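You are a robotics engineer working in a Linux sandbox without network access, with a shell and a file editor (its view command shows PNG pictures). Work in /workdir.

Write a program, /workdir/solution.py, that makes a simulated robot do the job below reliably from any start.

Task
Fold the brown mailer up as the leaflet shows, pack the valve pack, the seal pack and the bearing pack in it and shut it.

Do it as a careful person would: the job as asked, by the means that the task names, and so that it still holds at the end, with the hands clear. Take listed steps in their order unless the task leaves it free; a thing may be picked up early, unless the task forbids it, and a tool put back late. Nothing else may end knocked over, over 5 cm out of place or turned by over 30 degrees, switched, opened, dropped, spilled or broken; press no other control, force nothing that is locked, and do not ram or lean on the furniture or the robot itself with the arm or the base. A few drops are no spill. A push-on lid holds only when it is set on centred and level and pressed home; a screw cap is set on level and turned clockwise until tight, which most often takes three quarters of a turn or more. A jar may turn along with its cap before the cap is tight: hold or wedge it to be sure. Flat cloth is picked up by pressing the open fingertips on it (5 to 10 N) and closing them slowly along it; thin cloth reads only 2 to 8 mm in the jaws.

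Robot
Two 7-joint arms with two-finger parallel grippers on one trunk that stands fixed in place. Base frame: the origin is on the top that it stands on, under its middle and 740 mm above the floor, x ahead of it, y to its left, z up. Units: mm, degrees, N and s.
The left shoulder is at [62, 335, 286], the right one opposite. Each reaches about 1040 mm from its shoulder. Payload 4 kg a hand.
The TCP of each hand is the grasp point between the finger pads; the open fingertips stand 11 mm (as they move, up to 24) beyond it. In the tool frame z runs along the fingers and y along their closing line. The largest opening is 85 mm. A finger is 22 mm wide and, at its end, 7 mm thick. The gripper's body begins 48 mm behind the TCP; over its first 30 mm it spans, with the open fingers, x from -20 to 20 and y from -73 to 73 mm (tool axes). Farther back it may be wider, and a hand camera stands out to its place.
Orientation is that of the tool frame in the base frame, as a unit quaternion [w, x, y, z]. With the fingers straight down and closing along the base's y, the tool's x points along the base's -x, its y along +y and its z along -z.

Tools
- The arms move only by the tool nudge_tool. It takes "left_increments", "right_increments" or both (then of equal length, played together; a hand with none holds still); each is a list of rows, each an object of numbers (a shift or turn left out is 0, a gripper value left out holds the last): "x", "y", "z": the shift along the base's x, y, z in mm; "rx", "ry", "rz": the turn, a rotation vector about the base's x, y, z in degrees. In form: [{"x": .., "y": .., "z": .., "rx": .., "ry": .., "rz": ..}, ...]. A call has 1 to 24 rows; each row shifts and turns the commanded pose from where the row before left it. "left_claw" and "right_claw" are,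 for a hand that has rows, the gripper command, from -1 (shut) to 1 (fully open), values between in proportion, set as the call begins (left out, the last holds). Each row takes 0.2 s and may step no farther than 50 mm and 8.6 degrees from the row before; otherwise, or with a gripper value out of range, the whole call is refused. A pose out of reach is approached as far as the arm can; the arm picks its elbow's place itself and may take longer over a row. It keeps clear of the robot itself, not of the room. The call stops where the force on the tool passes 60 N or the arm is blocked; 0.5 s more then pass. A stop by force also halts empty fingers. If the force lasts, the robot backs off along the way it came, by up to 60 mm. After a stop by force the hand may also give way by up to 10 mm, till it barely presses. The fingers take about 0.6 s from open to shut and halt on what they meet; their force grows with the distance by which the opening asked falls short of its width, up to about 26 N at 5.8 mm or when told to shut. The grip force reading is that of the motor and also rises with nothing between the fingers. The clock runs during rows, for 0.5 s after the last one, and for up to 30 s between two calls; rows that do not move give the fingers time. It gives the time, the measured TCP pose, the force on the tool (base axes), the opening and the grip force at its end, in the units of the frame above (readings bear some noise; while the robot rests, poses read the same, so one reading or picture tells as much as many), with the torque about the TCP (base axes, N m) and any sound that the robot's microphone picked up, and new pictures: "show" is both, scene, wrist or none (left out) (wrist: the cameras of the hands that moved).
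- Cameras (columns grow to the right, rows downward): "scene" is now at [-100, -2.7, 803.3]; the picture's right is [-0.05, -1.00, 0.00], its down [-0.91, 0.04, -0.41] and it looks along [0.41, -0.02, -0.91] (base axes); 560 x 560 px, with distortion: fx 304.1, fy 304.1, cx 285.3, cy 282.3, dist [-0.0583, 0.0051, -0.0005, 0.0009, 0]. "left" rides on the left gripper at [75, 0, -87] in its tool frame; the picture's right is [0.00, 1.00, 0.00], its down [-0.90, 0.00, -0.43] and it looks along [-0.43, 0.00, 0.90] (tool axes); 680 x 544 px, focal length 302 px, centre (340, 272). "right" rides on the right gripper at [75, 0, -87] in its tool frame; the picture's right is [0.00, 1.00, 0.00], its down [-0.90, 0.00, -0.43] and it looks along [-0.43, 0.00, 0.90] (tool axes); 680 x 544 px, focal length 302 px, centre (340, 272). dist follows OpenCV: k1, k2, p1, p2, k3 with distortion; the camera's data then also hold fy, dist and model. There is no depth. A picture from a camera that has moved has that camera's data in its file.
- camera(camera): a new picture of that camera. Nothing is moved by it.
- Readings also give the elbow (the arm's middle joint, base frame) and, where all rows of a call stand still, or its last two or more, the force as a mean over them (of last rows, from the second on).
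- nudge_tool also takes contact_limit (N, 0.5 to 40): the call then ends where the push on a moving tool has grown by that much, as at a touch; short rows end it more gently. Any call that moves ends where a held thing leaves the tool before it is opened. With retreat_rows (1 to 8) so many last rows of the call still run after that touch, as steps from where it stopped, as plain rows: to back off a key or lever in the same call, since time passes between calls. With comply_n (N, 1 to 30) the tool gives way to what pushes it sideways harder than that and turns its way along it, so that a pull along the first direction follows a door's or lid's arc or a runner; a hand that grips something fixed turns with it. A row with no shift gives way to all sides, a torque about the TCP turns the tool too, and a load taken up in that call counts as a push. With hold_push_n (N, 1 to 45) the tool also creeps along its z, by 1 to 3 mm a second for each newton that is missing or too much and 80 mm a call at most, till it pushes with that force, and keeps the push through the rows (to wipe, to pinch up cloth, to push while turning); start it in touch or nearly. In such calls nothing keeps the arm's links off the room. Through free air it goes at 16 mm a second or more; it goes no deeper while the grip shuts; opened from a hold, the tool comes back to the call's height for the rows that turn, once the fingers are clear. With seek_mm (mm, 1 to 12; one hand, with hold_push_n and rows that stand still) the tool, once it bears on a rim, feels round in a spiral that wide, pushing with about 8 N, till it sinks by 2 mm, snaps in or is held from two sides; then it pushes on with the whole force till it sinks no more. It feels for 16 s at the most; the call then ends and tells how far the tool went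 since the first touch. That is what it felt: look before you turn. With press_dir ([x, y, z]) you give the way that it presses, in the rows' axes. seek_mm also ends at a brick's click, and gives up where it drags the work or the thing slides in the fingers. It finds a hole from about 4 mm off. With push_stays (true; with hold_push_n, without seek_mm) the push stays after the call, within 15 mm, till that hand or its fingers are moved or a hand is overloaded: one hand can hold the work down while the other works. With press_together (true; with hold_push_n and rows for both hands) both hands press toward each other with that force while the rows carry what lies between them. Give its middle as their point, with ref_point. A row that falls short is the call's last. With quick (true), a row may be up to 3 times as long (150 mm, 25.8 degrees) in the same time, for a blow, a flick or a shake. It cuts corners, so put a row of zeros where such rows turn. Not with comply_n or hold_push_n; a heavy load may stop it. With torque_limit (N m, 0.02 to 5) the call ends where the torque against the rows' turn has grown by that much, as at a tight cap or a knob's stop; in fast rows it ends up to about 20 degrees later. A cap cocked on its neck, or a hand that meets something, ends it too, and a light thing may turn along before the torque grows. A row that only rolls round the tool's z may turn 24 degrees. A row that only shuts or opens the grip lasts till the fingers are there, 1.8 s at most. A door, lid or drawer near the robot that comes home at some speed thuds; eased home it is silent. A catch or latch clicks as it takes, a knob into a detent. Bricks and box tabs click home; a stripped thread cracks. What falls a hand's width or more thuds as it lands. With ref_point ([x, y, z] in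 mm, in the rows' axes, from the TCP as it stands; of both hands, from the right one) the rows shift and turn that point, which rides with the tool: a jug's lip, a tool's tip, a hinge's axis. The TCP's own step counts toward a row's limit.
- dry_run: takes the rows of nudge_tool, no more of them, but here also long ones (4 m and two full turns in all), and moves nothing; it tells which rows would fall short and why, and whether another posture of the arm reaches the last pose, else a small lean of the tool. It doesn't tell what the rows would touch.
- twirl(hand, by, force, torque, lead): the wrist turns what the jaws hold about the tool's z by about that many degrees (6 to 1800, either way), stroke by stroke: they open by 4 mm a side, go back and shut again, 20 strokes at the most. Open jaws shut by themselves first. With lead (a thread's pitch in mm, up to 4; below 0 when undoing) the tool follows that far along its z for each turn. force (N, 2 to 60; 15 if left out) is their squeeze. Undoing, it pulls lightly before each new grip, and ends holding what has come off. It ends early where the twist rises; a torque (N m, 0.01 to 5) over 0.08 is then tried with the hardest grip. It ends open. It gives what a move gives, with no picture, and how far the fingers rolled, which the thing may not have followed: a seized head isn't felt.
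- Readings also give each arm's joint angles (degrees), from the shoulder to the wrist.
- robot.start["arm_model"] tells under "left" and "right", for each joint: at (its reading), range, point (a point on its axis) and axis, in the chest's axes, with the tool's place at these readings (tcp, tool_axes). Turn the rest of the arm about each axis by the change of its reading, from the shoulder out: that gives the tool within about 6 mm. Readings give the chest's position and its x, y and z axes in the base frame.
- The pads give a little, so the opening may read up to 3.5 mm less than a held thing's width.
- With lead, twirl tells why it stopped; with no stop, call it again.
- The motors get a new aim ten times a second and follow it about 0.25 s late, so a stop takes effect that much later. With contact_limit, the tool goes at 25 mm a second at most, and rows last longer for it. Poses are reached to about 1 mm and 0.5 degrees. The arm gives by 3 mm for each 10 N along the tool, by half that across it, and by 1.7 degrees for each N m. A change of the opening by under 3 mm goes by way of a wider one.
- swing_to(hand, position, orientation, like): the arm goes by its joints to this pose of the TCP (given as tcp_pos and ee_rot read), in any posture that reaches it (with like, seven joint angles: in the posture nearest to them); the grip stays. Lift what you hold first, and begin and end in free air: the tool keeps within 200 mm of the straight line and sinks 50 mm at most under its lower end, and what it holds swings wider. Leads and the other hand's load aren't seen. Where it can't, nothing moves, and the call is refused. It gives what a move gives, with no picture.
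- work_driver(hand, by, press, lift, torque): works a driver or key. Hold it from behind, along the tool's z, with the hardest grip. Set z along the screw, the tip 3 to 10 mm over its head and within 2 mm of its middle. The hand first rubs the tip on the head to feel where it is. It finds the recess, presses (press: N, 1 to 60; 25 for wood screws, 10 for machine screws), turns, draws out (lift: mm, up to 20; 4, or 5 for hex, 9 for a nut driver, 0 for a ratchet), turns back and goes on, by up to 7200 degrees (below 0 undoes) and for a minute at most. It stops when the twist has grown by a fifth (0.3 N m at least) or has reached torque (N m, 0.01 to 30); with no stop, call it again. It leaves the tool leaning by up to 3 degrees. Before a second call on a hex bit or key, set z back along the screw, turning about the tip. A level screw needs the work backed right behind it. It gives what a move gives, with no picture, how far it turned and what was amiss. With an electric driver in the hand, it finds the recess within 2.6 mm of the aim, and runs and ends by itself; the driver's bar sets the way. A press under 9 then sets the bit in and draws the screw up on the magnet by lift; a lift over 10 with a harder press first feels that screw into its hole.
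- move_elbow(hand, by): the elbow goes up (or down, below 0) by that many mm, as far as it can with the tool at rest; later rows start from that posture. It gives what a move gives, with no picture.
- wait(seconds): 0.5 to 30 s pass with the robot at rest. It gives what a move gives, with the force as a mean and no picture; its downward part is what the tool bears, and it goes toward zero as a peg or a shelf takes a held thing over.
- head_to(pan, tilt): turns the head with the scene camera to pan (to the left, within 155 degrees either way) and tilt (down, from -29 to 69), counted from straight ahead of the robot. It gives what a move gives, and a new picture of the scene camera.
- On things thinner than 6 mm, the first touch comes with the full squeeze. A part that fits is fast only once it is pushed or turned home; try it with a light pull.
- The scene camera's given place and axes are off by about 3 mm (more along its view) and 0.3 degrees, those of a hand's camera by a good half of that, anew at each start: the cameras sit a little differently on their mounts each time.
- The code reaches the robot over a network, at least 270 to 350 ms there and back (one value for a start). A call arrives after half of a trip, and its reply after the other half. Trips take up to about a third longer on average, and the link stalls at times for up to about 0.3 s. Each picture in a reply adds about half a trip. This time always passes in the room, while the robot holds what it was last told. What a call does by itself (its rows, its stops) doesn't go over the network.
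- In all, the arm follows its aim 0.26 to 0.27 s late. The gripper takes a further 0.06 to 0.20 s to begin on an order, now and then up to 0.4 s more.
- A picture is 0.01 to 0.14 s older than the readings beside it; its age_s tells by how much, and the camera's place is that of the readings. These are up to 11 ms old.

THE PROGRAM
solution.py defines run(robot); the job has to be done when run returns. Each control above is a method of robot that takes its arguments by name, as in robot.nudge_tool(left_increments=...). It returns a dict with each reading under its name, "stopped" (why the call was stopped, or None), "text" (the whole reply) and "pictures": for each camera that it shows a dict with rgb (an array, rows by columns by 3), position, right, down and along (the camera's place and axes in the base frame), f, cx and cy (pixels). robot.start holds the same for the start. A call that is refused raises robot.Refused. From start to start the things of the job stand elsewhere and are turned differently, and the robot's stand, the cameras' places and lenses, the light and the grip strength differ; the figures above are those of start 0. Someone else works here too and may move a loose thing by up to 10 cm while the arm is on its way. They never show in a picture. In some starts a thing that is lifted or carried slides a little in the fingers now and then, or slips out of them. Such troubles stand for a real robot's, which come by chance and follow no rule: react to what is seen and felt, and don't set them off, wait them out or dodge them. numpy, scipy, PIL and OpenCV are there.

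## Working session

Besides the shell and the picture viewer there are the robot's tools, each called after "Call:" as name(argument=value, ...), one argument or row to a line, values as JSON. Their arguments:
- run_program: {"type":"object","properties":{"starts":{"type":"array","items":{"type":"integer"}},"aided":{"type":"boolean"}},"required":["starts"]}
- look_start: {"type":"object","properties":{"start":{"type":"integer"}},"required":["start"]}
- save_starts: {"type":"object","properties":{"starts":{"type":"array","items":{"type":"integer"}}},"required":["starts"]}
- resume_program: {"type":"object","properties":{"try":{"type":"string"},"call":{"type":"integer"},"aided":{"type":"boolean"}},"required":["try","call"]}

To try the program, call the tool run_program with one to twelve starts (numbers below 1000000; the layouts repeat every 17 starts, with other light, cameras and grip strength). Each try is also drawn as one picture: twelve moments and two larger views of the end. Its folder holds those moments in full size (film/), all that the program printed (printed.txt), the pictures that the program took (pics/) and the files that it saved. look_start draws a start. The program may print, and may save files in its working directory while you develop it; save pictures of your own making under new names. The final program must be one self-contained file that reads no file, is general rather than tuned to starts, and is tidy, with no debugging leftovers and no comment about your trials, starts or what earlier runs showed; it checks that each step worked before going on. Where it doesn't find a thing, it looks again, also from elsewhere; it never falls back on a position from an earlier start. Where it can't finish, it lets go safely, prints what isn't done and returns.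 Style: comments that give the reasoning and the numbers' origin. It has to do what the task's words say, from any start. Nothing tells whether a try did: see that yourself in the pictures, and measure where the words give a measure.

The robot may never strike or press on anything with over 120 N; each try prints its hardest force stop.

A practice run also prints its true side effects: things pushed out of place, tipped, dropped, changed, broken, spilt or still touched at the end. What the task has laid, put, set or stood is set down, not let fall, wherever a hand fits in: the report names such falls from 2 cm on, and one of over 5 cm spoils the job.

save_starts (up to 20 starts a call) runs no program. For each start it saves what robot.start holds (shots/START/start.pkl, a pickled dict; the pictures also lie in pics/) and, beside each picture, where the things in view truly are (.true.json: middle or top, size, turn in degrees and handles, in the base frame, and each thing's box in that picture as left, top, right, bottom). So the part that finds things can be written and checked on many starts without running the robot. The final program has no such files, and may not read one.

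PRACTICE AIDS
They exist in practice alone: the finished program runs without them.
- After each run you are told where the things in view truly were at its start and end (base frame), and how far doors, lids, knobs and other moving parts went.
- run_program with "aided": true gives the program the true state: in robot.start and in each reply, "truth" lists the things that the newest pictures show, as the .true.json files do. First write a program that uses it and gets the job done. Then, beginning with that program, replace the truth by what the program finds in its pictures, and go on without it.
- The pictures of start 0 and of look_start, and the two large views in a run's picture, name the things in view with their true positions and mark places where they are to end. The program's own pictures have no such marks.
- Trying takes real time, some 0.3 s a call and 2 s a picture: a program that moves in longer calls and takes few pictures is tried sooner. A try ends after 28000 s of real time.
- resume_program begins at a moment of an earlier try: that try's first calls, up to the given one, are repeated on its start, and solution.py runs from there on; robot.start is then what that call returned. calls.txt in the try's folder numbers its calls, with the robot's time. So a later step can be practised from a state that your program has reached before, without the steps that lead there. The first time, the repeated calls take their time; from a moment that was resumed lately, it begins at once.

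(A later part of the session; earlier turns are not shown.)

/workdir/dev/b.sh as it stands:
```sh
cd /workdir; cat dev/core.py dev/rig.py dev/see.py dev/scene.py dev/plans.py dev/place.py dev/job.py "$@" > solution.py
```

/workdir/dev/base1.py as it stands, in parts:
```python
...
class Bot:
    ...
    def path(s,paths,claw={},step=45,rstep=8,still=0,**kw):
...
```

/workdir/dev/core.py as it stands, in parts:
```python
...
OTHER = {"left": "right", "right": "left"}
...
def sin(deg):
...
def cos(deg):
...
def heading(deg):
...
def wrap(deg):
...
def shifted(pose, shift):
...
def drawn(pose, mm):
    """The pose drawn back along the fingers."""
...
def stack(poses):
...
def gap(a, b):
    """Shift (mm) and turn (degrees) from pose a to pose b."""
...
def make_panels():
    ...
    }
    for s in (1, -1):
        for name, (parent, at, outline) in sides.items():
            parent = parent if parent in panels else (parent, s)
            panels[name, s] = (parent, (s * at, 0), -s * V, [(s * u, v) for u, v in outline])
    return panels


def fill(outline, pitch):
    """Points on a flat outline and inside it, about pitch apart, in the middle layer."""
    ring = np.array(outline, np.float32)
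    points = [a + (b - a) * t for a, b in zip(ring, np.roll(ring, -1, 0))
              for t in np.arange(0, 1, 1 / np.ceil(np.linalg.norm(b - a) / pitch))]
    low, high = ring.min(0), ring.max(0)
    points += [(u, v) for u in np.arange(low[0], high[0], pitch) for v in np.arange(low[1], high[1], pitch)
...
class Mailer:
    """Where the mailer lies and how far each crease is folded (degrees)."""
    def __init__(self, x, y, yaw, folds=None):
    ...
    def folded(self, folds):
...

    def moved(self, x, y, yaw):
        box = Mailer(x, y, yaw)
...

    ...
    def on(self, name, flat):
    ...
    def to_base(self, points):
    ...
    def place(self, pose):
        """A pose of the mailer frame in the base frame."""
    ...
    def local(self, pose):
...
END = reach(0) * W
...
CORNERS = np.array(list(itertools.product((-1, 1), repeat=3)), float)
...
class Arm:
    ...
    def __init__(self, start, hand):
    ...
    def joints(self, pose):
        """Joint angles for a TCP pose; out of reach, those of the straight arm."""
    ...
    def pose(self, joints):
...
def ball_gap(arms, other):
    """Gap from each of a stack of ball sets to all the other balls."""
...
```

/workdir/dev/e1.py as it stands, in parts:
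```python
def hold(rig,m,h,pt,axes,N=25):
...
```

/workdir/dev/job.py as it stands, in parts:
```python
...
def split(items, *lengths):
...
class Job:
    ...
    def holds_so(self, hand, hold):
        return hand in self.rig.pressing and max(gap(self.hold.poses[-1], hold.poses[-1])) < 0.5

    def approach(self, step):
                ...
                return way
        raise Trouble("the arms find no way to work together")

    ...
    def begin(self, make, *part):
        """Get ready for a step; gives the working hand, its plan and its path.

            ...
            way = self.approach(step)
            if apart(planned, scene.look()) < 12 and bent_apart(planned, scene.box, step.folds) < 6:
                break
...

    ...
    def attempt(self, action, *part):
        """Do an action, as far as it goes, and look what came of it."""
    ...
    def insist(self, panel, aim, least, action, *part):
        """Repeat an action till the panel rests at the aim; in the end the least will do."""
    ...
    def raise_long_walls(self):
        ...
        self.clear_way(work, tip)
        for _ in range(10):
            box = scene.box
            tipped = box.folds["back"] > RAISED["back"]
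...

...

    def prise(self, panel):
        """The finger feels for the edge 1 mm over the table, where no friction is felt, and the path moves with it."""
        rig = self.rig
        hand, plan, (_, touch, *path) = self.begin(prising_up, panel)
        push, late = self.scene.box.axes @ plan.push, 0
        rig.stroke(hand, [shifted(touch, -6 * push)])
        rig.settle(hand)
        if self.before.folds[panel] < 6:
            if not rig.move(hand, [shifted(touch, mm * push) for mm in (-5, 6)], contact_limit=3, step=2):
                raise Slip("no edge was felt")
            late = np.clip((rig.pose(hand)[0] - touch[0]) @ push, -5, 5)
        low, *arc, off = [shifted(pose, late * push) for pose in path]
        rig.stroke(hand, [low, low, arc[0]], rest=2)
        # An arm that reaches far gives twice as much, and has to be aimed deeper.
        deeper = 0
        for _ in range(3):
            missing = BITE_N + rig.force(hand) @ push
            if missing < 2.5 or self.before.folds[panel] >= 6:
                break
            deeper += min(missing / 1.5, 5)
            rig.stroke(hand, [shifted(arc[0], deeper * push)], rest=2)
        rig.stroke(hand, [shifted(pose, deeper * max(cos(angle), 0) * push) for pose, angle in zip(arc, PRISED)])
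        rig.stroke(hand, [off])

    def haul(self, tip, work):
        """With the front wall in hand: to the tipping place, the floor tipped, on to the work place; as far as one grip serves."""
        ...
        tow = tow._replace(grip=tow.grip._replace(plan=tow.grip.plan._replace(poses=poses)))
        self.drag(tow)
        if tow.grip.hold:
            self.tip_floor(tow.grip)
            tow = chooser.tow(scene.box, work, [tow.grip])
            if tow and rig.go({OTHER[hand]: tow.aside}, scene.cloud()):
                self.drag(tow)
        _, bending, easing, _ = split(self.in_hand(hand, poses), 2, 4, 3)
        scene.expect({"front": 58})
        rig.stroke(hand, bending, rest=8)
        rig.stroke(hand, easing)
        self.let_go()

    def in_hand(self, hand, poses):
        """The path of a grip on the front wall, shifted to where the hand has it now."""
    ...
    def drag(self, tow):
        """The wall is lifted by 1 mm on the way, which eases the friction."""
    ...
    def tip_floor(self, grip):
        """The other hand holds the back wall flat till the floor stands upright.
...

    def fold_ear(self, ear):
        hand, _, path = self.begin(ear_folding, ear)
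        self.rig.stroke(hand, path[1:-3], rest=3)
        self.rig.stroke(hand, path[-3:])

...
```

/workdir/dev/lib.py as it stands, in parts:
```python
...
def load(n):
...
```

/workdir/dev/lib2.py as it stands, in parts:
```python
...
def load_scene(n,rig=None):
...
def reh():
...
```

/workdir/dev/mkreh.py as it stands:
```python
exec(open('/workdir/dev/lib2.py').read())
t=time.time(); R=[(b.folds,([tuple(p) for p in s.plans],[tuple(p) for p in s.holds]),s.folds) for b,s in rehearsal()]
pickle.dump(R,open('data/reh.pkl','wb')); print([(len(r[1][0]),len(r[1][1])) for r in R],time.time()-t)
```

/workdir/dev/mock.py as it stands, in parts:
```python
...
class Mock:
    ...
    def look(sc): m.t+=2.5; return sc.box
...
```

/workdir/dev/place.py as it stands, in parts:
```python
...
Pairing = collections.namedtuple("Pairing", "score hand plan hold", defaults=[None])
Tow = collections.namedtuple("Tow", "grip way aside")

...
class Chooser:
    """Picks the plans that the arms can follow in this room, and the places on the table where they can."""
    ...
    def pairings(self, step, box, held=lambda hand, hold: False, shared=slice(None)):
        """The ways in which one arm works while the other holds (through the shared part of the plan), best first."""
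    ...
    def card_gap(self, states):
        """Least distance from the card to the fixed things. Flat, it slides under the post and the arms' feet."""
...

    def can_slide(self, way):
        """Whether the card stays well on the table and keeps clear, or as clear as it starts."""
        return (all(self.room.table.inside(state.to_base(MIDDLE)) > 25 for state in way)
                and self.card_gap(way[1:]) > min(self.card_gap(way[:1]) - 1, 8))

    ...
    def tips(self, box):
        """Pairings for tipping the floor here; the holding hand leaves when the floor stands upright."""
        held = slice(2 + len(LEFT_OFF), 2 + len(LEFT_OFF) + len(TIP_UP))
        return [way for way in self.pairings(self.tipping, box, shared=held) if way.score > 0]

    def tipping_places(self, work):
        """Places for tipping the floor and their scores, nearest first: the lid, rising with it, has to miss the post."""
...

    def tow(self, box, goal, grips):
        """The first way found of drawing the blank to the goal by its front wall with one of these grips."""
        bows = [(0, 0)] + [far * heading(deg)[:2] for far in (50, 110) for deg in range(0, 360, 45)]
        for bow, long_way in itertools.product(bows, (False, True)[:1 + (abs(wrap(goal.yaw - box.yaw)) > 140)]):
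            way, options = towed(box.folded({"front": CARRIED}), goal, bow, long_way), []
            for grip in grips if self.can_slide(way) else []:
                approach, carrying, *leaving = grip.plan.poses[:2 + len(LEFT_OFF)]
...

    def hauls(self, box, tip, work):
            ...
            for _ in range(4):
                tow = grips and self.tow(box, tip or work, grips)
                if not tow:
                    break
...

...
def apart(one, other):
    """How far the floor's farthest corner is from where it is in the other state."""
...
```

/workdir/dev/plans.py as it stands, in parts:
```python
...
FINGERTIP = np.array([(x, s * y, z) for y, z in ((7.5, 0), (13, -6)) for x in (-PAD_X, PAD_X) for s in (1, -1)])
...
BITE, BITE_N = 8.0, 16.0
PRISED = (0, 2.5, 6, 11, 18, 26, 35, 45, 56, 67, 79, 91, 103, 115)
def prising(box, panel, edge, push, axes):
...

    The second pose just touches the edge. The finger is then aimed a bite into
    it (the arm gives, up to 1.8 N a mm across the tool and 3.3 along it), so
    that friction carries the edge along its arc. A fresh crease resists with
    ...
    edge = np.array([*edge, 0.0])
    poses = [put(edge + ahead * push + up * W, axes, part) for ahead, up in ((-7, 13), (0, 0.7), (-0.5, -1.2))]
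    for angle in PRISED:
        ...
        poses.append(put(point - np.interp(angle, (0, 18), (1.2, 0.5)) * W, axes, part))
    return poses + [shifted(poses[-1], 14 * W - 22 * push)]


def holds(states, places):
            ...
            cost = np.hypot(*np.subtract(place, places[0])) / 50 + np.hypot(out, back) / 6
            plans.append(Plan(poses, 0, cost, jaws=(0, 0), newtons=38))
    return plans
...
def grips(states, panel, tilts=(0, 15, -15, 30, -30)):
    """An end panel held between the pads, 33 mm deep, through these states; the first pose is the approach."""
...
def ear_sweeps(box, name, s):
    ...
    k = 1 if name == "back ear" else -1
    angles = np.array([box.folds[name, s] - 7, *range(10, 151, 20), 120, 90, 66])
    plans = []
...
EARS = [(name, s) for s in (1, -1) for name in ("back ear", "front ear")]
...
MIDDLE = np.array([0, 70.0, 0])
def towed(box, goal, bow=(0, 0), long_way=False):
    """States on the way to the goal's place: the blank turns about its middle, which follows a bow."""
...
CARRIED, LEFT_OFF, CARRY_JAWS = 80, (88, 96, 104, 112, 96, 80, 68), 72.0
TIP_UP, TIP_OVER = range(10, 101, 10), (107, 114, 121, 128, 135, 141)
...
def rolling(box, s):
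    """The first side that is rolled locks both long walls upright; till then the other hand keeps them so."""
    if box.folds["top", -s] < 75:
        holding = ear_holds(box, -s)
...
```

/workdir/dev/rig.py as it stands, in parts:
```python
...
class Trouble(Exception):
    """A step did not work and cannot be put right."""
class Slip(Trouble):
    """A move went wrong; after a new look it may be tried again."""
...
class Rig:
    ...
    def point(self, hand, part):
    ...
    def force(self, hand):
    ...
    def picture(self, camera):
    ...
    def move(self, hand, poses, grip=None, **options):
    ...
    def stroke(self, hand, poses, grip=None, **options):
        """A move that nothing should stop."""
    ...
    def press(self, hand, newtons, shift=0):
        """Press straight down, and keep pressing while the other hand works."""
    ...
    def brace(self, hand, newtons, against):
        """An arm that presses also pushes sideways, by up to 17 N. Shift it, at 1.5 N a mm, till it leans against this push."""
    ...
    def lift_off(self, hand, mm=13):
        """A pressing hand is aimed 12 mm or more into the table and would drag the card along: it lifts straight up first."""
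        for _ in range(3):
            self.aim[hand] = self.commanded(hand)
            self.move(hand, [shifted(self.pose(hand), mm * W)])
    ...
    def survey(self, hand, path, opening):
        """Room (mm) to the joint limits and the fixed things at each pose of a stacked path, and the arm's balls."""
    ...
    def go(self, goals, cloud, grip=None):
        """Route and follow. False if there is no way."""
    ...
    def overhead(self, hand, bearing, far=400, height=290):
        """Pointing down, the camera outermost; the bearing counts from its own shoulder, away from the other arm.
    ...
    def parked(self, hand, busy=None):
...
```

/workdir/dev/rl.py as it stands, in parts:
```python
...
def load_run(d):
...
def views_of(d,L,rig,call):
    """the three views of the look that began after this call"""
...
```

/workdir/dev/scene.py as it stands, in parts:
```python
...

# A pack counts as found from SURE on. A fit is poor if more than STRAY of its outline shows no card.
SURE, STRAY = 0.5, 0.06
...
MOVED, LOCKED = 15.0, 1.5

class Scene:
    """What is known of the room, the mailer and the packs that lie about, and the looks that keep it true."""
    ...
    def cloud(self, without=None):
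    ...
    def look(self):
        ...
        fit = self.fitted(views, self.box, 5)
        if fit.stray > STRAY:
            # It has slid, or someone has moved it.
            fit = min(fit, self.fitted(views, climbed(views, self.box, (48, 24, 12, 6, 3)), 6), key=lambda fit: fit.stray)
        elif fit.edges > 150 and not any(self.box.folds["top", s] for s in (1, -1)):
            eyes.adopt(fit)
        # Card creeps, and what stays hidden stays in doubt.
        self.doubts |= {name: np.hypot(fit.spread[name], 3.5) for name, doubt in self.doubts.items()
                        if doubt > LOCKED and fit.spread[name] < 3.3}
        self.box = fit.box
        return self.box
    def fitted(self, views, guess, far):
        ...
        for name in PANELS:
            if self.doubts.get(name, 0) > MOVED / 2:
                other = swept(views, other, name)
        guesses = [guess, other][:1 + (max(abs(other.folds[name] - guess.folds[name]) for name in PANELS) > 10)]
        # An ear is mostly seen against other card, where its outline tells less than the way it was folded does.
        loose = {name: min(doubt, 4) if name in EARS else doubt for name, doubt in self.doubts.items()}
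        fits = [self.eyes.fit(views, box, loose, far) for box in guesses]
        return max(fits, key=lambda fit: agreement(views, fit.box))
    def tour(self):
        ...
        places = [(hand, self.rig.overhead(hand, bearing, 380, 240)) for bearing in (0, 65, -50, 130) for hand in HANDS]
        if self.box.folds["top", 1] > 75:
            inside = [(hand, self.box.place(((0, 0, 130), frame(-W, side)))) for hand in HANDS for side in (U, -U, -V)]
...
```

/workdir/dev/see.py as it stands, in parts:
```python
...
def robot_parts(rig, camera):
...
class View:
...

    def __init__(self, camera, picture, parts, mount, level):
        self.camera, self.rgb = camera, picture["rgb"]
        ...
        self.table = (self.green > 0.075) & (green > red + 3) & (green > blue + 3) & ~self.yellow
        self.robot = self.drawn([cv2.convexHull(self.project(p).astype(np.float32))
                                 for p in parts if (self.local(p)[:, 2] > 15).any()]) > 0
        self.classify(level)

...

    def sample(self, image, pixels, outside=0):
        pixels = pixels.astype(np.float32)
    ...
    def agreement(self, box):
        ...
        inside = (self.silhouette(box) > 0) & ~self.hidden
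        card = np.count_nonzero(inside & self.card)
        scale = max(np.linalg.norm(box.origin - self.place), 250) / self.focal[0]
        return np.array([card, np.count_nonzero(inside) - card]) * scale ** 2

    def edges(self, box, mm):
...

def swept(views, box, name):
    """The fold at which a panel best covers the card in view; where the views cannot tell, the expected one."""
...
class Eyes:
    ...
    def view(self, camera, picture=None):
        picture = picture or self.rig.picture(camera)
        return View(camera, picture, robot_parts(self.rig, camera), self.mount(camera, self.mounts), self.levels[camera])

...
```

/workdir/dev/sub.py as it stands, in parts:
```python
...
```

```bash
cd /workdir; python3 - <<'E'
exec(open('dev/sub.py').read())
sub('plans','''    The second pose just touches the edge. The finger is then aimed a bite into
    it (the arm gives,''','''    The second pose is on the table before the edge. The finger is then aimed a bite
    into it (the arm gives,''')
sub('plans','''((-7, 13), (0, 0.7), (-0.5, -1.2))]''','''((-7, 13), (-6, -1.2))]''')
sub('plans','14 * W - 22 * push','30 * W - 22 * push')
sub('plans','newtons=38','newtons=34')
sub('plans','angles = np.array([box.folds[name, s] - 7,','angles = np.array([min(box.folds[name, s], 0) - 7,')
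s=open('dev/job.py').read()
a=s.index('    def prise(self, panel):'); b=s.index('    def haul(')
s=s[:a]+'''    def prise(self, panel):
        """The finger comes down lightly on the table, and is pushed on against the edge till it has its bite."""
        rig = self.rig
        hand, plan, (_, low, *path) = self.begin(prising_up, panel)
        push, deeper = self.scene.box.axes @ plan.push, 0
        rig.brace(OTHER[hand], self.hold.newtons, 0.45 * BITE_N * push)
        rig.stroke(hand, [low], rest=1)
        bearing, height = rig.force(hand)[2], min(rig.point(hand, END + corner)[2] for corner in FINGERTIP)
        lift = (bearing - 2.5) / 3 if bearing > 1.5 else -np.clip(height + 0.5, 0.5, 2.5)
        *arc, off = [shifted(pose, lift * W) for pose in path]
        for _ in range(4):
            rig.stroke(hand, [shifted(arc[0], deeper * push)], step=6, rest=2)
            # Friction on the table is no part of the bite.
            missing = BITE_N + rig.force(hand) @ push + 0.5 * max(rig.force(hand)[2], 0)
            if abs(missing) < 3.5 or self.before.folds[panel] >= 6:
                break
            deeper += np.clip(missing / 1.5, -3, 5)
        else:
            if missing > BITE_N / 2:
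                rig.move(hand, [shifted(low, 15 * W)])
                raise Slip("no edge was felt")
        rig.stroke(hand, [shifted(pose, deeper * max(cos(angle), 0) * push) for pose, angle in zip(arc, PRISED)])
        rig.stroke(hand, [off])

'''+s[b:]
open('dev/job.py','w').write(s)
sub('job','''        return hand in self.rig.pressing and max(gap(self.hold.poses[-1], hold.poses[-1])) < 0.5
''','''        """Whether the hand is holding just so already. An overload ends its press."""
        return (hand in self.rig.pressing and self.rig.force(hand)[2] > hold.newtons / 2
                and max(gap(self.hold.poses[-1], hold.poses[-1])) < 0.5)
''')
sub('job','raise Trouble("the arms find no way to work together")','raise Slip("the arms find no way to work together")')
sub('job','for _ in range(10):\n            box = scene.box','for _ in range(14):\n            box = scene.box')
sub('job','''        for s in (1, -1):
            self.insist(("inner", s), 42, 32, self.prise, ("inner", s))
            self.insist(("outer", s), 38, 28, self.bend, outer_lifting, s)
''','''        for s in (1, -1):
            self.raise_outer_wall(s)

    def raise_outer_wall(self, s):
        """The outer wall is lifted by the inner one, which can be gripped once it stands at 42 degrees to the table."""
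        for _ in range(6):
            if sum(self.scene.box.folds[name, s] for name in ("outer", "top", "inner")) < 42:
                self.attempt(self.prise, ("inner", s))
            elif self.attempt(self.bend, outer_lifting, s).folds["outer", s] >= 38:
                return
        if self.scene.box.folds["outer", s] < 28:
            raise Trouble("an outer wall does not stay up")
''')
sub('job','''        self.drag(tow)
        if tow.grip.hold:
            self.tip_floor(tow.grip)
            tow = chooser.tow(scene.box, work, [tow.grip])
            if tow and rig.go({OTHER[hand]: tow.aside}, scene.cloud()):
                self.drag(tow)
        _, bending, easing, _ = split(self.in_hand(hand, poses), 2, 4, 3)
        scene.expect({"front": 58})
''','''        try:
            self.drag(tow)
            if tow.grip.hold:
                self.tip_floor(tow.grip)
                tow = chooser.tow(scene.box, work, [tow.grip])
                if tow and rig.go({OTHER[hand]: tow.aside}, scene.cloud()):
                    self.drag(tow)
        finally:
            scene.expect({"front": 58})
        _, bending, easing, _ = split(self.in_hand(hand, poses), 2, 4, 3)
''')
sub('job','''    def fold_ear(self, ear):
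''','''    def fold_ear(self, ear):
        # It may have been bent back against something as its wall rose.
        self.scene.doubts[ear] = MOVED
''')
# scene
sub('scene','''        # Card creeps, and what stays hidden stays in doubt.
        self.doubts |= {name: np.hypot(fit.spread[name], 3.5) for name, doubt in self.doubts.items()
                        if doubt > LOCKED and fit.spread[name] < 3.3}
''','''        # Card creeps, a panel may still lean on the finger that bent it, and what stays hidden stays in doubt.
        self.doubts |= {name: max(np.hypot(fit.spread[name], 3.5), 0.6 * doubt) for name, doubt in self.doubts.items()
                        if doubt > LOCKED and fit.spread[name] < 3.3}
        self.doubts = {name: doubt for name, doubt in self.doubts.items() if name not in EARS}
''')
sub('scene','''            if self.doubts.get(name, 0) > MOVED / 2:
                other = swept(views, other, name)
''','''            if self.doubts.get(name, 0) > MOVED / 2:
                found = swept(views, other, name)
                # From 45 degrees on an ear is seen against other card; then the way it was folded tells more than its outline.
                if name not in EARS or found.folds[name] < 45:
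                    other = found
''')
sub('scene','''        # An ear is mostly seen against other card, where its outline tells less than the way it was folded does.
''','')
sub('see','''        card = np.count_nonzero(inside & self.card)
        scale = max(np.linalg.norm(box.origin - self.place), 250) / self.focal[0]
        return np.array([card, np.count_nonzero(inside) - card]) * scale ** 2
''','''        # Packs may show in the hand, and in the box once that stands.
        packs = self.load + [box.to_base(CORNERS * (92, 56, 11) + 14 * W)] * (min(box.folds["top", s] for s in (1, -1)) > 75)
        scale = max(np.linalg.norm(box.origin - self.place), 250) / self.focal[0]
        return np.array([np.count_nonzero(inside & self.card), np.count_nonzero(inside & ~self.card & ~self.covered(packs))]) * scale ** 2
''')
sub('see','''        self.robot = self.drawn([cv2.convexHull(self.project(p).astype(np.float32))
                                 for p in parts if (self.local(p)[:, 2] > 15).any()]) > 0
''','''        self.robot, self.load = self.covered(parts), load
''')
sub('see','def __init__(self, camera, picture, parts, mount, level):','def __init__(self, camera, picture, parts, load, mount, level):')
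sub('see','''    def sample(self, image''','''    def covered(self, bodies):
        """The pixels that convex sets of points cover."""
        return self.drawn([cv2.convexHull(self.project(p).astype(np.float32)) for p in bodies if (self.local(p)[:, 2] > 15).any()]) > 0

    def sample(self, image''')
sub('see','''        return View(camera, picture, robot_parts(self.rig, camera), self.mount''','''        load = [self.rig.point(hand, END) + 48 * ROUND for hand in self.rig.laden]
        return View(camera, picture, robot_parts(self.rig, camera), load, self.mount''')
E
grep -n "View(" dev/*.py | cut -c1-120; grep -n "^swing\|^prise\|^haul\|^drag\|^tip\|look\|places" runs/049_start10/log.txt | cut -c1-190 | head -24; grep -n "^swing\|^prise\|^haul\|^drag\|^tip\|look\|places" runs/049_start5/log.txt | cut -c1-190 | tail -12; sed -n '/^class Room/,/^def /p' dev/see.py; grep -n "def post_gap" -A8 dev/core.py
```

```text
dev/see.py:180:        return View(camera, picture, robot_parts(self.rig, camera), load, self.mount(camera, self.mounts)
5:places [ 186. -153.  275.] [345   0  90] [345. 140.  90.] cpu 44
6:carry valve pack spare_places [10 26s]
19:carry seal pack spare_places [23 85s]
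32:  look[39 118s] (185,-153,275) shift 0 edges 225 stray 0.025 n1 cpu 0.6  | err 0.6
33:swing [39 118s]
41:  look[48 154s] (185,-153,275) shift 0 edges 225 stray 0.027 n1 cpu 0.6  | err 0.6
44:  look[53 160s] (185,-153,275) shift 0 edges 226 stray 0.026 n1 cpu 0.6  | err 0.6
46:  look[58 171s] (209,40,179) shift 97 edges 10 stray 0.088 n2 cpu 2.3  | err 76.7
47:prise front [58 171s]
55:  look[67 199s] (160,12,190) shift 77 edges 263 stray 0.021 n2 cpu 2.0  | err 1.4
58:  look[71 206s] (160,12,190) shift 0 edges 260 stray 0.025 n1 cpu 0.6  | err 1.5
61:  look[76 213s] (160,12,190) shift 0 edges 259 stray 0.023 n1 cpu 0.6  | err 1.6
65:  look[81 219s] (160,12,190) shift 0 edges 243 stray 0.021 n2 cpu 1.4 front=-1 | err 1.5
66:prise front [81 219s]
69:  look[85 226s] (160,12,190) shift 0 edges 261 stray 0.022 n1 cpu 0.6  | err 1.5
73:  look[90 233s] (160,12,190) shift 0 edges 242 stray 0.020 n2 cpu 1.3 front=-0 | err 1.4
74:prise front [90 233s]
77:  look[94 240s] (160,12,190) shift 0 edges 256 stray 0.022 n1 cpu 0.6  | err 1.4
81:  look[99 247s] (160,12,190) shift 0 edges 244 stray 0.020 n2 cpu 1.3 front=-0 | err 1.3
82:prise front [99 247s]
85:  look[103 253s] (160,12,190) shift 0 edges 261 stray 0.022 n1 cpu 0.6  | err 1.4
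90:  look[109 262s] (160,10,190) shift 3 edges 245 stray 0.020 n2 cpu 1.3 front=-0 | err 2.1
91:prise front [109 262s]
94:  look[113 268s] (160,10,190) shift 0 edges 258 stray 0.022 n1 cpu 0.6  | err 2.1
37:  look[44 127s] (252,397,200) shift 1 edges 213 stray 0.016 n1 cpu 0.5  | err 1.2
40:  look[49 133s] (253,400,200) shift 3 edges 195 stray 0.013 n1 cpu 0.5  | err 1.6
46:  look[57 146s] (253,401,200) shift 2 edges 186 stray 0.013 n1 cpu 0.9 front=57 | err 0.8
47:haul [57 146s]
51:  look[63 157s] (253,399,200) shift 3 edges 365 stray 0.017 n1 cpu 0.6  | err 1.1
54:drag [65 162s]
57:tip_floor [66 165s]
58:  look[69 167s] (329,373,153) shift 1 edges 379 stray 0.020 n1 cpu 0.9 front=80 | err 1.0
63:  look[76 186s] (329,373,153) shift 0 edges 275 stray 0.012 n1 cpu 0.6  | err 1.3
73:  look[89 221s] (332,376,152) shift 6 edges 378 stray 0.015 n1 cpu 0.9 back=63 | err 3.5
77:  look[95 232s] (328,374,152) shift 4 edges 635 stray 0.018 n1 cpu 0.9 front=60 | err 0.9 back:62/67
78:haul [95 232s]
class Room:
    """The table, the leaflet that stands at its back and the walls that may stand round it."""

    def __init__(self, views, table, box):
        self.table = table
        other = mapped(views, lambda view: ~view.table & ~view.robot & (view.light > 200))
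        other = other > mapped(views, lambda view: view.table & ~view.hidden) + 0.5
        other = opened(other & (table.inside(MAP) > 8) & ~grown(painted(box.faces()), 3), 7)
        # Glare can bleach the table too, but only the leaflet has brown drawings on it.
        brown = mapped(views, lambda view: view.card & ~view.robot) > 0.5
        patches = [patch for patch in blobs(other, 5000) if read(brown, patch).sum() * CELL ** 2 > 500]
        hulls = [cv2.convexHull(np.vstack(patches).astype(np.float32))[:, 0]] if patches else []
        self.open = (table.inside(MAP) > 0) & ~grown(painted(hulls), 3)
        self.back = table.axes[:, 1] * np.sign(table.local(hulls[0].mean(0) if hulls else 2 * table.middle - box.origin[:2])[1])
        self.leaflets = []
        for hull in hulls:
            # It stands on the long side of its patch that faces the table's front. It is 420 mm wide, hidden or not,
            # and the shadow under it takes some 10 mm off the patch.
            corners = cv2.approxPolyDP(hull, 9, True)[:, 0]
            sides = [(a, b) for a, b in zip(corners, np.roll(corners, -1, 0)) if ((a + b) / 2 - hull.mean(0)) @ self.back < 0]
            a, b = max(sides, key=lambda side: abs(np.subtract(*side) @ table.axes[:, 0]) - abs(np.subtract(*side) @ self.back))
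            rear = unit((b - a) @ [[0, 1], [-1, 0]])
            rear *= np.sign(rear @ self.back)
            self.leaflets.append(((a + b) / 2 - 10 * rear, rear, 210 + abs(420 - np.linalg.norm(b - a)) / 2))

    def gap(self, points):
        """Distance to the walls and to the leaflet, an A3 board that leans back by 27 degrees.

        A wall is taken to stand at the table's back and 170 mm beyond each end;
        the front is where a person would stand."""
        places, z = points[..., :2] - self.table.middle, points[..., 2]
        gap = np.minimum(self.table.half[1] + 20 - places @ self.back, self.table.half[0] + 170 - abs(places @ self.table.axes[:, 0]))
        for foot, rear, half in self.leaflets:
            places = points[..., :2] - foot
            beyond = np.stack([abs(places @ (rear[1], -rear[0])) - half, z * sin(27) - places @ rear * cos(27), z - 270])
            gap = np.minimum(gap, np.linalg.norm(np.maximum(beyond, 0), axis=0) + np.minimum(beyond.max(0), 0))
        return gap


# --------------------------------------------------------------- the packs

PACK_SIZES = {"valve pack": (85, 40, 20), "seal pack": (60, 45, 17), "bearing pack": (75, 35, 17)}


class Pack(collections.namedtuple("Pack", "x y yaw size base")):
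    """A pack as it lies: size is its length, width and height that way up, base the height that it lies on."""

    def pose(self):
        return np.array([self.x, self.y, self.base]), turn(W, self.yaw)

    def corners(self, spare=0.0):
        middle = (self.x, self.y, self.base + self.size[2] / 2)
        return CORNERS * (np.divide(self.size, 2) + (spare, spare, 0)) @ turn(W, self.yaw).T + middle

    def points(self):
        grid = np.stack(np.meshgrid(*(np.linspace(-a / 2, a / 2, 2 + int(a / 10)) for a in self.size)), -1).reshape(-1, 3)
        return grid @ turn(W, self.yaw).T + (self.x, self.y, self.base + self.size[2] / 2)


def likeness(view, name):
384:def post_gap(points):
385-    """Distance to the head's post: a foot 50 mm round the origin and a rod that leans back."""
386-    x, y, z = np.moveaxis(points, -1, 0)
387-    foot = np.sqrt((x - 10) ** 2 + y ** 2 + np.maximum(z - 90, 0) ** 2) - 50
388-    return np.minimum(foot, np.hypot(x + (z - 100) / 5, y) - 30)
```

```bash
cd /workdir; cat >> dev/rl.py <<'E'
def load_snap(d,call):
    L,rig=load_run(d); s=L['snaps'][call]; S=pickle.load(open(f'runs/{d}/scene.pkl','rb')); sc=Scene(rig); vars(rig).update(s['rig']); rig.reply=s['reply']
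    sc.room=Room.__new__(Room); vars(sc.room).update(S['room']); sc.room.table=Rectangle.__new__(Rectangle); vars(sc.room.table).update(S['table']); rig.obstacles.append(sc.room.gap)
    sc.box=Mailer(*s['box']); sc.doubts=s['doubts']; sc.packs={n:Pack(*p) for n,p in s['packs'].items()}
    return L,rig,sc,Chooser(rig,sc.room)
E
cat > dev/q9.py <<'E'
exec(open('/workdir/dev/rl.py').read())
L,rig,sc,ch=load_snap('049_start5',95); work=Mailer(285,240,78)
for back in (62,70,76):
    box=sc.box.folded({'back':back,'front':80}); way=towed(box,work)
    print(back,[round(ch.card_gap([w])) for w in way],[round(sc.room.table.inside(w.to_base(MIDDLE))) for w in way],bool(ch.tow(box,work,ch.grips)))
Image.fromarray(picture(sc,[work.folded(sc.box.folds)])).resize((960,700)).save('pics/m.png')
E
python3 dev/q9.py
```

```text
62 [21, 15, 11, 10, 11, 9, 7, 7, 8, 4, 1, 0, 1, 3, 4, 2] [255, 254, 253, 252, 251, 250, 249, 249, 248, 247, 246, 245, 244, 243, 242, 241] False
70 [30, 27, 24, 19, 13, 9, 7, 7, 8, 11, 16, 22, 31, 34, 35, 33] [255, 254, 253, 252, 251, 250, 249, 249, 248, 247, 246, 245, 244, 243, 242, 241] True
76 [30, 27, 24, 19, 13, 9, 7, 7, 8, 11, 16, 22, 31, 40, 50, 58] [255, 254, 253, 252, 251, 250, 249, 249, 248, 247, 246, 245, 244, 243, 242, 241] True
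```

View /workdir/pics/m.png

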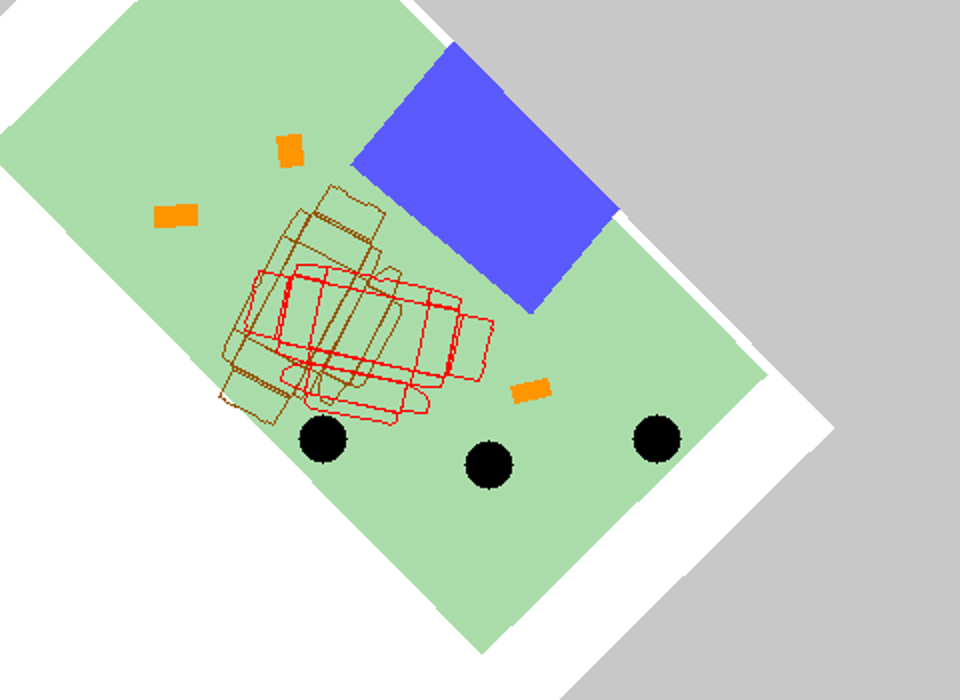

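```bash
cd /workdir; python3 - <<'E'
exec(open('dev/sub.py').read())
sub('place','''    def can_slide(self, way):''','''    def can_slide(self, way, spare=8):''')
sub('place','''min(self.card_gap(way[:1]) - 1, 8))''','''min(self.card_gap(way[:1]) - 1, spare))''')
sub('place','''    def tow(self, box, goal, grips):
        """The first way found of drawing the blank to the goal by its front wall with one of these grips."""
        bows = [(0, 0)] + [far * heading(deg)[:2] for far in (50, 110) for deg in range(0, 360, 45)]
        for bow, long_way in itertools.product(bows, (False, True)[:1 + (abs(wrap(goal.yaw - box.yaw)) > 140)]):
''','''    def tow(self, box, goal, grips, spares=(8,)):
        """The first way found of drawing the blank to the goal by its front wall with one of these grips."""
        bows = [(0, 0)] + [far * heading(deg)[:2] for far in (50, 110) for deg in range(0, 360, 45)]
        for spare, bow, long_way in itertools.product(spares, bows, (False, True)[:1 + (abs(wrap(goal.yaw - box.yaw)) > 140)]):
''')
sub('place','if self.can_slide(way) else []','if self.can_slide(way, spare) else []')
sub('place','self.tow(box, tip or work, grips)\n','self.tow(box, tip or work, grips, AT_A_PINCH)\n')
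sub('place','''Tow = collections''','''# Room (mm) to leave round the card: as planned, and when the mailer turns out a little otherwise. Obstacles are drawn 8 mm too big.
AT_A_PINCH = (8, -6)
Tow = collections''')
sub('job','chooser.tow(scene.box, work, [tow.grip])','chooser.tow(scene.box, work, [tow.grip], AT_A_PINCH)')
sub('job','''            if apart(planned, scene.look()) < 12 and bent''','''            off = apart(planned, scene.look())
            if off > 40:
                raise Slip("the mailer lies elsewhere")
            if off < 12 and bent''')
sub('job','''        for _ in range(3):
            if self.attempt(action''','''        for _ in range(4):
            if self.attempt(action''')
sub('scene','''        if fit.stray > STRAY:
            # It has slid, or someone has moved it.
            fit = min(fit, self.fitted(views, climbed(views, self.box, (48, 24, 12, 6, 3)), 6), key=lambda fit: fit.stray)
        elif fit.edges > 150 and not any(self.box.folds["top", s] for s in (1, -1)):
            eyes.adopt(fit)
''','''        if is_good(fit) and fit.edges > 150 and not any(self.box.folds["top", s] for s in (1, -1)):
            eyes.adopt(fit)
        # It may have slid, or someone has moved it.
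        for wide in (False, True):
            if not is_good(fit):
                guess = climbed(views, sought(views, self.box) if wide else self.box, (24, 12, 6, 3))
                fit = max(fit, self.fitted(views, guess, 6), key=lambda fit: agreement(views, fit.box))
''')
sub('scene','''class Scene:''','''def is_good(fit):
    return fit.stray < STRAY and fit.edges > 60


class Scene:''')
sub('see','''def swept(views''','''def sought(views, box):
    """The same on a grid of places up to 120 mm and 36 degrees away."""
    steps = itertools.product(range(-120, 121, 40), range(-120, 121, 40), range(-36, 37, 18))
    return max((box.moved(box.x + x, box.y + y, box.yaw + yaw) for x, y, yaw in steps), key=lambda box: agreement(views, box))


def swept(views''')
E
cat > dev/q10.py <<'E'
exec(open('/workdir/dev/rl.py').read())
def relook(d,L,rig,lk,guess=None):
    _,eyes,views=views_of(d,L,rig,lk['call']); sc=Scene(rig); sc.eyes=eyes; sc.box=guess or Mailer(*lk['guess']); sc.doubts=dict(lk['doubts'])
    it=iter(views[1:]); sc.head_to=lambda p: views[0]; eyes.view=lambda c: next(it)
    F=[]; old=eyes.fit
    def f(*a): r=old(*a); F.append(r); return r
    eyes.fit=f; t=time.time(); b=sc.look(); fit=[x for x in F if x.box is b][0]
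    return b,fit,len(F),time.time()-t
if __name__=='__main__':
    d=sys.argv[1]; L,rig=load_run(d); rng=np.random.default_rng(0)
    for c in sys.argv[2:]:
        lk=[l for l in L['looks'] if l['call']==abs(int(c))-3][0]; T=Mailer(*lk['true']); g=None
        if int(c)<0: g=Mailer(*lk['guess']); a=rng.uniform(0,360); g=g.moved(g.x+100*cos(a),g.y+100*sin(a),g.yaw+rng.uniform(-20,20))
        b,fit,n,t=relook(d,L,rig,lk,g); print(c,'err',round(apart(b,T),1),'edges',fit.edges,'stray',round(fit.stray,3),n,round(t,1))
E
python3 dev/q10.py 049_start10 58 -67; python3 dev/q10.py 049_start4 344 -344 337 331 -331; python3 dev/q10.py 049_start12 -160 -173 -165; cat dev/mk.sh; cat dev/mock.py | cut -c1-200
```

```text
58 err 1.2 edges 213 stray 0.022 3 5.5
-67 err 1.4 edges 263 stray 0.021 2 1.7
-160 err 2.2 edges 592 stray 0.027 2 2.8
-173 err 1.4 edges 546 stray 0.024 4 4.1
-165 err 2.3 edges 578 stray 0.021 2 2.8
cd /workdir; export OMP_NUM_THREADS=1 OPENBLAS_NUM_THREADS=1
echo "$@" | tr ' ' '\n' | xargs -P2 -I{} sh -c 'timeout 500 python3 -u dev/mock.py {} > mock/{}.out 2>&1'
for n in "$@"; do cat mock/$n.out; done | sed 's/fold_ear_be+ fold_ear_fe+ fold_ear_be- fold_ear_fe-/EARS/; s/prise_i+ bend_outer_lifting_1 prise_i- bend_outer_lifting_-1/SIDES/; s/fold_wing_1 fold_wing_-1 bend_tuck_folding/FLAPS/; s/overfold EARS SIDES roll_1 roll_-1/BOX/; s/_spare_places/-sp/g; s/_berths/-IN/g; s/carry_//g; s/prise_front haul drag tip_floor drag/WALLS/' | cut -c1-500
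# offline stand-in for the robot: kinematics only; vision is stubbed
import os, pickle, json, numpy as np
from scipy.spatial.transform import Rotation
os.chdir('/workdir')
class Mock:
    class Refused(Exception): pass
    def __init__(s,n,ns):
        s.ns=ns; s.start=pickle.load(open(f'/workdir/shots/{n}/start.pkl','rb')); s.t=0; s.calls=0
        s.d=pickle.load(open(f'data/scene{n}.pkl','rb')); s.start|=s.d['reply']; s.start.pop('truth',None)
        s.arms={h:ns['Arm'](s.start,h) for h in ('left','right')}
        s.P={}; s.w={'left':85,'right':85}
        for h in s.arms:
            w,x,y,z=s.start[h+'_ee_rot']; s.P[h]=(np.array(s.start[h+'_tcp_pos']),Rotation.from_quat([x,y,z,w]).as_matrix())
    def reply(s,stopped=None):
        r=dict(s.start); r['stopped']=stopped; r['text']='click click'; r['time_s']=s.t; s.calls+=1; r['pictures']={}
        for h,(p,R) in s.P.items():
            x,y,z,w=Rotation.from_matrix(R).as_quat(); r[h+'_tcp_pos']=list(p); r[h+'_ee_rot']=[w,x,y,z]; r[h+'_gripper_width']=max(s.w[h],3)
            r[h+'_joint angles']=list(s.arms[h].joints(s.P[h])); r[h+'_elbow']=s.arms[h].elbow(s.arms[h].joints(s.P[h]))
        return r
    def nudge_tool(s,**k):
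        n=0; worst={}
        for h in s.P:
            if h+'_claw' in k: s.w[h]=(k[h+'_claw']+1)*42.5
            n=max(n,len(k.get(h+'_increments',[])))
        assert 1<=n<=24
        stop=None
        if k.get('contact_limit',9)<4: n=max(1,int(n*(.6 if n<10 else .93))); stop='touch'
        for i in range(n):
            B={}
            for h in s.P:
                if h+'_increments' in k:
                    r=k[h+'_increments'][i]; d=np.array([r.get(a,0) for a in ('x','y','z','rx','ry','rz')])
                    assert np.linalg.norm(d[:3])<=50 and np.linalg.norm(d[3:])<=8.6
                    s.P[h]=(s.P[h][0]+d[:3],Rotation.from_rotvec(d[3:],degrees=True).as_matrix()@s.P[h][1])
                j=s.arms[h].joints(s.P[h])
                sl=s.arms[h].slack(j)
                if sl<0: worst[h]=min(worst.get(h,(99,)),(round(sl),str(j.round())))
                B[h]=s.arms[h].balls(s.P[h],j,s.w[h])
                g=(s.ns['post_gap'](B[h][6:,:3])-B[h][6:,3]).min()
                if g<0: worst[h+' post']=min(worst.get(h+' post',(99,)),(round(g),))
            g=s.ns['ball_gap'](*B.values())
            if g<0: worst['arms']=min(worst.get('arms',(99,)),(round(g),))
        s.t+=n*.2+.9
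        if worst: s.ns['say']('!! MOCK call',s.calls,worst,brief=True)
        return s.reply(stop)
    def move_elbow(s,**k): return s.reply()
    def wait(s,seconds): s.t+=seconds; return s.reply()
def build(n,log):
    src=''.join(open(f'dev/{f}.py').read() for f in 'core rig see scene plans place job'.split())
    ns={'MOCK':True,'LOG':log,'TAIL':99}; exec(compile(src,'solution.py','exec'),ns); m=Mock(n,ns); S=ns['Scene']; d=m.d
    def survey(sc):
        sc.room=ns['Room'].__new__(ns['Room']); vars(sc.room).update(d['room']); sc.room.table=ns['Rectangle'].__new__(ns['Rectangle']); vars(sc.room.table).update(d['table'])
        sc.box=ns['Mailer'](*d['box']); sc.packs={k:ns['Pack'](*p) for k,p in d['packs'].items()}; sc.rig.obstacles.append(sc.room.gap); sc.park()
    def look(sc): m.t+=2.5; return sc.box
    def search(sc,name,last=None): m.t+=2.5; return last
    S.survey,S.look,S.search=survey,look,search
    R=ns['Rig']; w=R.width; J=ns['Job']; c=J.reach_over; held=[0]
    def reach_over(j,name,t): r=c(j,name,t); held[0]=r[1].jaws[0]; return r
    J.reach_over=reach_over; R.width=lambda r,h: held[0] if h in r.laden else w(r,h)
    if os.path.exists('data/reh.pkl') and not os.environ.get('FRESH'):
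        ns['rehearsal']=lambda:[(ns['Mailer'](0,0,0,f),ns['Step']([ns['Plan'](*p) for p in s[0]],[ns['Plan'](*p) for p in s[1]],g)) for f,s,g in pickle.load(open('data/reh.pkl','rb'))]
    exec(compile(open('dev/dbg.py').read(),'dbg.py','exec'),ns)
    return ns,m
if __name__=='__main__':
    import sys
    os.makedirs('mock',exist_ok=True)
    for n in sys.argv[1:]:
        ns,m=build(int(n),f'mock/{n}.txt'); print('start',n,end=': '); ns['run'](m)Traceback (most recent call last):
  File "/workdir/dev/q10.py", line 14, in <module>
    b,fit,n,t=relook(d,L,rig,lk,g); print(c,'err',round(apart(b,T),1),'edges',fit.edges,'stray',round(fit.stray,3),n,round(t,1))
              ~~~~~~^^^^^^^^^^^^^^
  File "/workdir/dev/q10.py", line 7, in relook
    eyes.fit=f; t=time.time(); b=sc.look(); fit=[x for x in F if x.box is b][0]
                                 ~~~~~~~^^
  File "scene", line 77, in look
  File "scene", line 97, in fitted
  File "see", line 168, in swept
  File "see", line 142, in agreement
  File "see", line 142, in <genexpr>
  File "see", line 95, in agreement
TypeError: can't multiply sequence by non-int of type 'numpy.bool'
```

```bash
cd /workdir; python3 - <<'E'
exec(open('dev/sub.py').read())
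sub('core','''    def moved(self, x, y, yaw):''','''    def rolled(self):
        """How many of the inner walls have been rolled in."""
        return sum(int(self.folds["top", s] > 75) for s in (1, -1))

    def moved(self, x, y, yaw):''')
sub('see','''(min(box.folds["top", s] for s in (1, -1)) > 75)''','''(box.rolled() == 2)''')
sub('scene','''if self.box.folds["top", 1] > 75:''','''if self.box.rolled():''')
sub('plans','''if box.folds["top", -s] < 75:''','''if not box.rolled():''')
sub('mock','''    if os.path.exists('data/reh.pkl')''','''    bite=[np.zeros(3)]; R.force=lambda r,h: np.array([0,0,34.]) if h in r.pressing else bite[0]; R.commanded=lambda r,h: r.pose(h)
    def brace(r,h,n,against): bite[0]=-against/.45
    R.brace=brace; pr=J.prise
    def prise(j,p):
        pr(j,p); bite[0]=np.zeros(3)
    J.prise=prise
    if os.path.exists('data/reh.pkl')''')
E
python3 dev/q10.py 049_start4 344 -344 337 331 -331; python3 dev/mkreh.py; sh dev/mk.sh 6 12; grep -n "cannot leave" -B12 mock/6.txt | cut -c1-260 | head -30
```

```text
344 err 2.7 edges 488 stray 0.089 4 6.4
-344 err 2.7 edges 487 stray 0.09 4 7.3
337 err 2.4 edges 454 stray 0.074 3 4.8
331 err 2.0 edges 692 stray 0.075 3 5.0
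-331 err 2.0 edges 704 stray 0.076 3 6.1
[(160, 172), (47, 128), (110, 126), (43, 107), (110, 105), (10, 105), (9, 105), (10, 86), (9, 86), (6, 6), (6, 33), (70, 50), (70, 50), (36, 8), (36, 8)] 26.903352975845337
start 6: valve-sp seal-sp swing prise_front haul drag haul drag tip_floor !!(the other hand cannot leave the lid)@57 !!(the other hand cannot leave the lid)@57 haul drag BOX valve-IN seal-IN bearing-IN FLAPS shut [216 672s] cpu 124
start 12: WALLS BOX valve-IN seal-sp seal-IN bearing-IN FLAPS shut [190 585s] cpu 64
10-  grasp left (45,) lean(-0,-0,+u)@[0. 0. 4.] to [572. 460.   0.]
11-swing [19 52s]
12-  route slow 7 {'left': array([ 324., -314.,   40.]), 'right': array([  73., -136.,   39.])}
13-  way[22 68s] 0 left lean(-0,-18,+u)@[170. 210.  17.] hold lean(-0,-36,+u)@[  0. -40.   8.]
14-prise front [27 88s]
15-  way[32 110s] 0 right lean(28,-0,-v)@[  23. -148.   17.] hold lean(22,-0,+u)@[70. 52.  8.]
16-haul [38 126s]
17-drag [42 137s]
18-haul [47 151s]
19-drag [50 164s]
20-  tip 10 right lean(-15,-10,+u)@[-65. -72.  31.] hold lean(-0,22,+v)@[ 45. 115.   8.]
21-tip_floor [51 165s]
22:  !! Slip the other hand cannot leave the lid [57 184s]
23:  !! Slip the other hand cannot leave the lid [57 184s]
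```

```bash
cd /workdir; python3 - <<'E'
exec(open('dev/sub.py').read())
sub('scene','fit.stray < STRAY and','fit.stray < STRAY * (1 + fit.box.rolled()) and')
sub('scene','''# A pack counts as found from SURE on. A fit is poor if more than STRAY of its outline shows no card.''','''# A pack counts as found from SURE on. A fit is poor if more than STRAY of its outline shows no card;
# the finished box is smaller, and its shaded inside shows little colour.''')
E
head -3 mock/6.txt; cat > dev/q11.py <<'E'
exec(open('/workdir/dev/lib2.py').read())
sc=load_scene(6); rig=sc.rig; ch=Chooser(rig,sc.room)
import re
tip=Mailer(*eval(sys.argv[1]))
print(vars(sc.room.table),sc.room.leaflets)
for g in ch.tips(tip)[:8]:
    hand,helper=g.hand,OTHER[g.hand]; path=[tip.place(p) for p in g.plan.poses]; k=2+len(LEFT_OFF)+len(TIP_UP)
    busy=rig.survey(hand,stack(path[k:]),0)[1]
    print(round(g.score),hand,g.hold.poses[-1][0].round())
    for b in (-13,20,50,-40,80,120):
        arm=rig.arms[helper]; j=arm.joints(rig.overhead(helper,b)); room,balls=rig.survey(helper,arm.pose(j[None]),85); print('   ',b,room.round(),ball_gap(balls,busy).round(),end='')
    print()
Image.fromarray(picture(sc,[tip,Mailer(345,0,90,{'front':60,'back':66})])).resize((960,700)).save('pics/m.png')
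E

```

```text
  valve pack [ 92. 212.  97.] (85, 40, 20) true None
  seal pack [376.  52.  -9.] (60, 45, 17) true None
  bearing pack [ 249. -430.   32.] (75, 35, 17) true None
```

```bash
cd /workdir; grep places mock/6.txt | head -1; P=$(grep "^places" mock/6.txt | sed 's/.*\[\(.*\)\] cpu.*/\1/' | awk '{print "("$1","$2","$3")"}'); echo $P; python3 dev/q11.py "$P"
```

```text
places [ 127. -138.  268.] [305   0  90] [395. 210.  30.] cpu 30
(395.,210.,30.)
{'middle': array([ 330.72, -153.72]), 'half': array([711.68, 408.24]), 'yaw': 90.28647649288177, 'axes': array([[-0., -1.],
       [ 1., -0.]])} [(array([476., -74.]), array([1., 0.]), 220)]
7 right [ 45. 159.  29.]
    -13 [134.] [-49.]    20 [134.] [-45.]    50 [0.] [-33.]    -40 [134.] [-59.]    80 [-106.] [-15.]    120 [-50.] [9.]
```

View /workdir/pics/m.png

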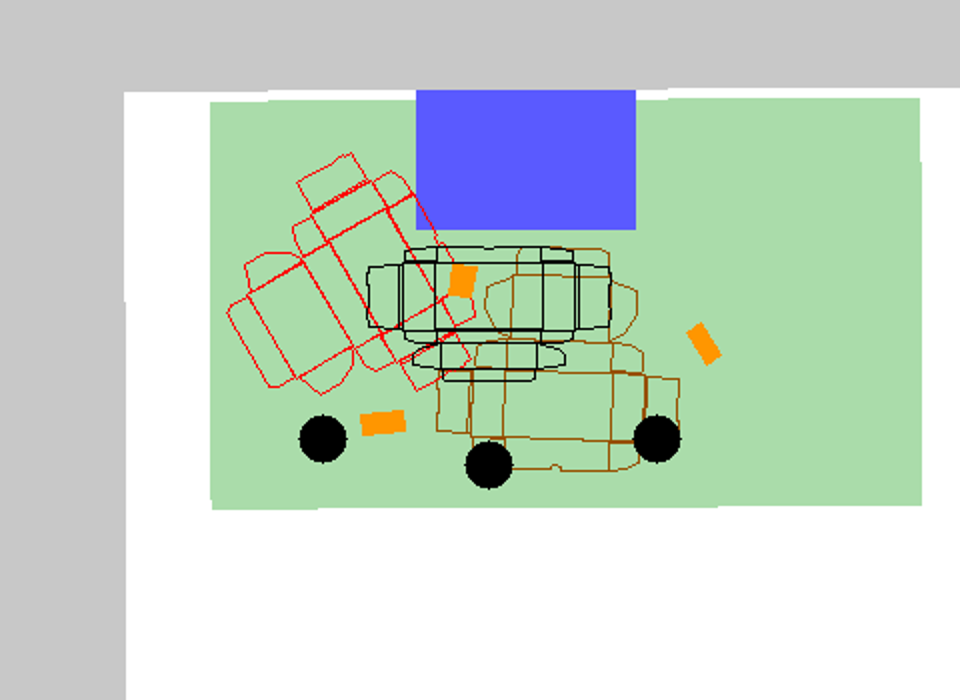

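```bash
cd /workdir; python3 - <<'E'
exec(open('dev/sub.py').read())
sub('place','''        held = slice(2 + len(LEFT_OFF), 2 + len(LEFT_OFF) + len(TIP_UP))
        return [way for way in self.pairings(self.tipping, box, shared=held) if way.score > 0]
''','''        held = slice(2 + len(LEFT_OFF), 2 + len(LEFT_OFF) + len(TIP_UP))
        return [way for way in self.pairings(self.tipping, box, shared=held) if way.score > 0 and self.rig.parked(
            OTHER[way.hand], self.rig.survey(way.hand, box.place(stack(way.plan.poses[held.stop:])), 0)[1])]
''')
E
sh dev/mk.sh 6 10 5 13; grep -h "^places" mock/6.txt mock/10.txt mock/5.txt mock/13.txt
```

```text
start 6: Stopped: no arm can move the mailer. Not done: raise the front and back walls; fold the ears in; raise the outer walls; roll the inner walls into their slots; pack the three packs; fold the lid's wings and tuck flap; shut the lid.
valve-sp seal-sp swing prise_front haul drag haul !!(no arm can move the mailer)@43 [44 141s] cpu 88
start 10: valve-sp seal-sp swing WALLS BOX valve-IN seal-IN bearing-IN FLAPS shut [209 649s] cpu 139
start 5: valve-sp seal-sp bearing-sp prise_front haul drag haul drag tip_floor drag BOX valve-IN seal-IN bearing-IN FLAPS shut [211 633s] cpu 96
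start 13: seal-sp bearing-sp WALLS BOX valve-IN seal-IN bearing-IN FLAPS shut [203 618s] cpu 77
places [ 127. -138.  268.] [325  40  78] [347. 143.  93.] cpu 46
places [ 185. -153.  275.] [345   0  90] [375. -35. 105.] cpu 6
places [252. 397. 200.] [305 240  78] [429. 392.  93.] cpu 35
places [246. 448. 213.] [285 160  78] [329. 365. 153.] cpu 23
```

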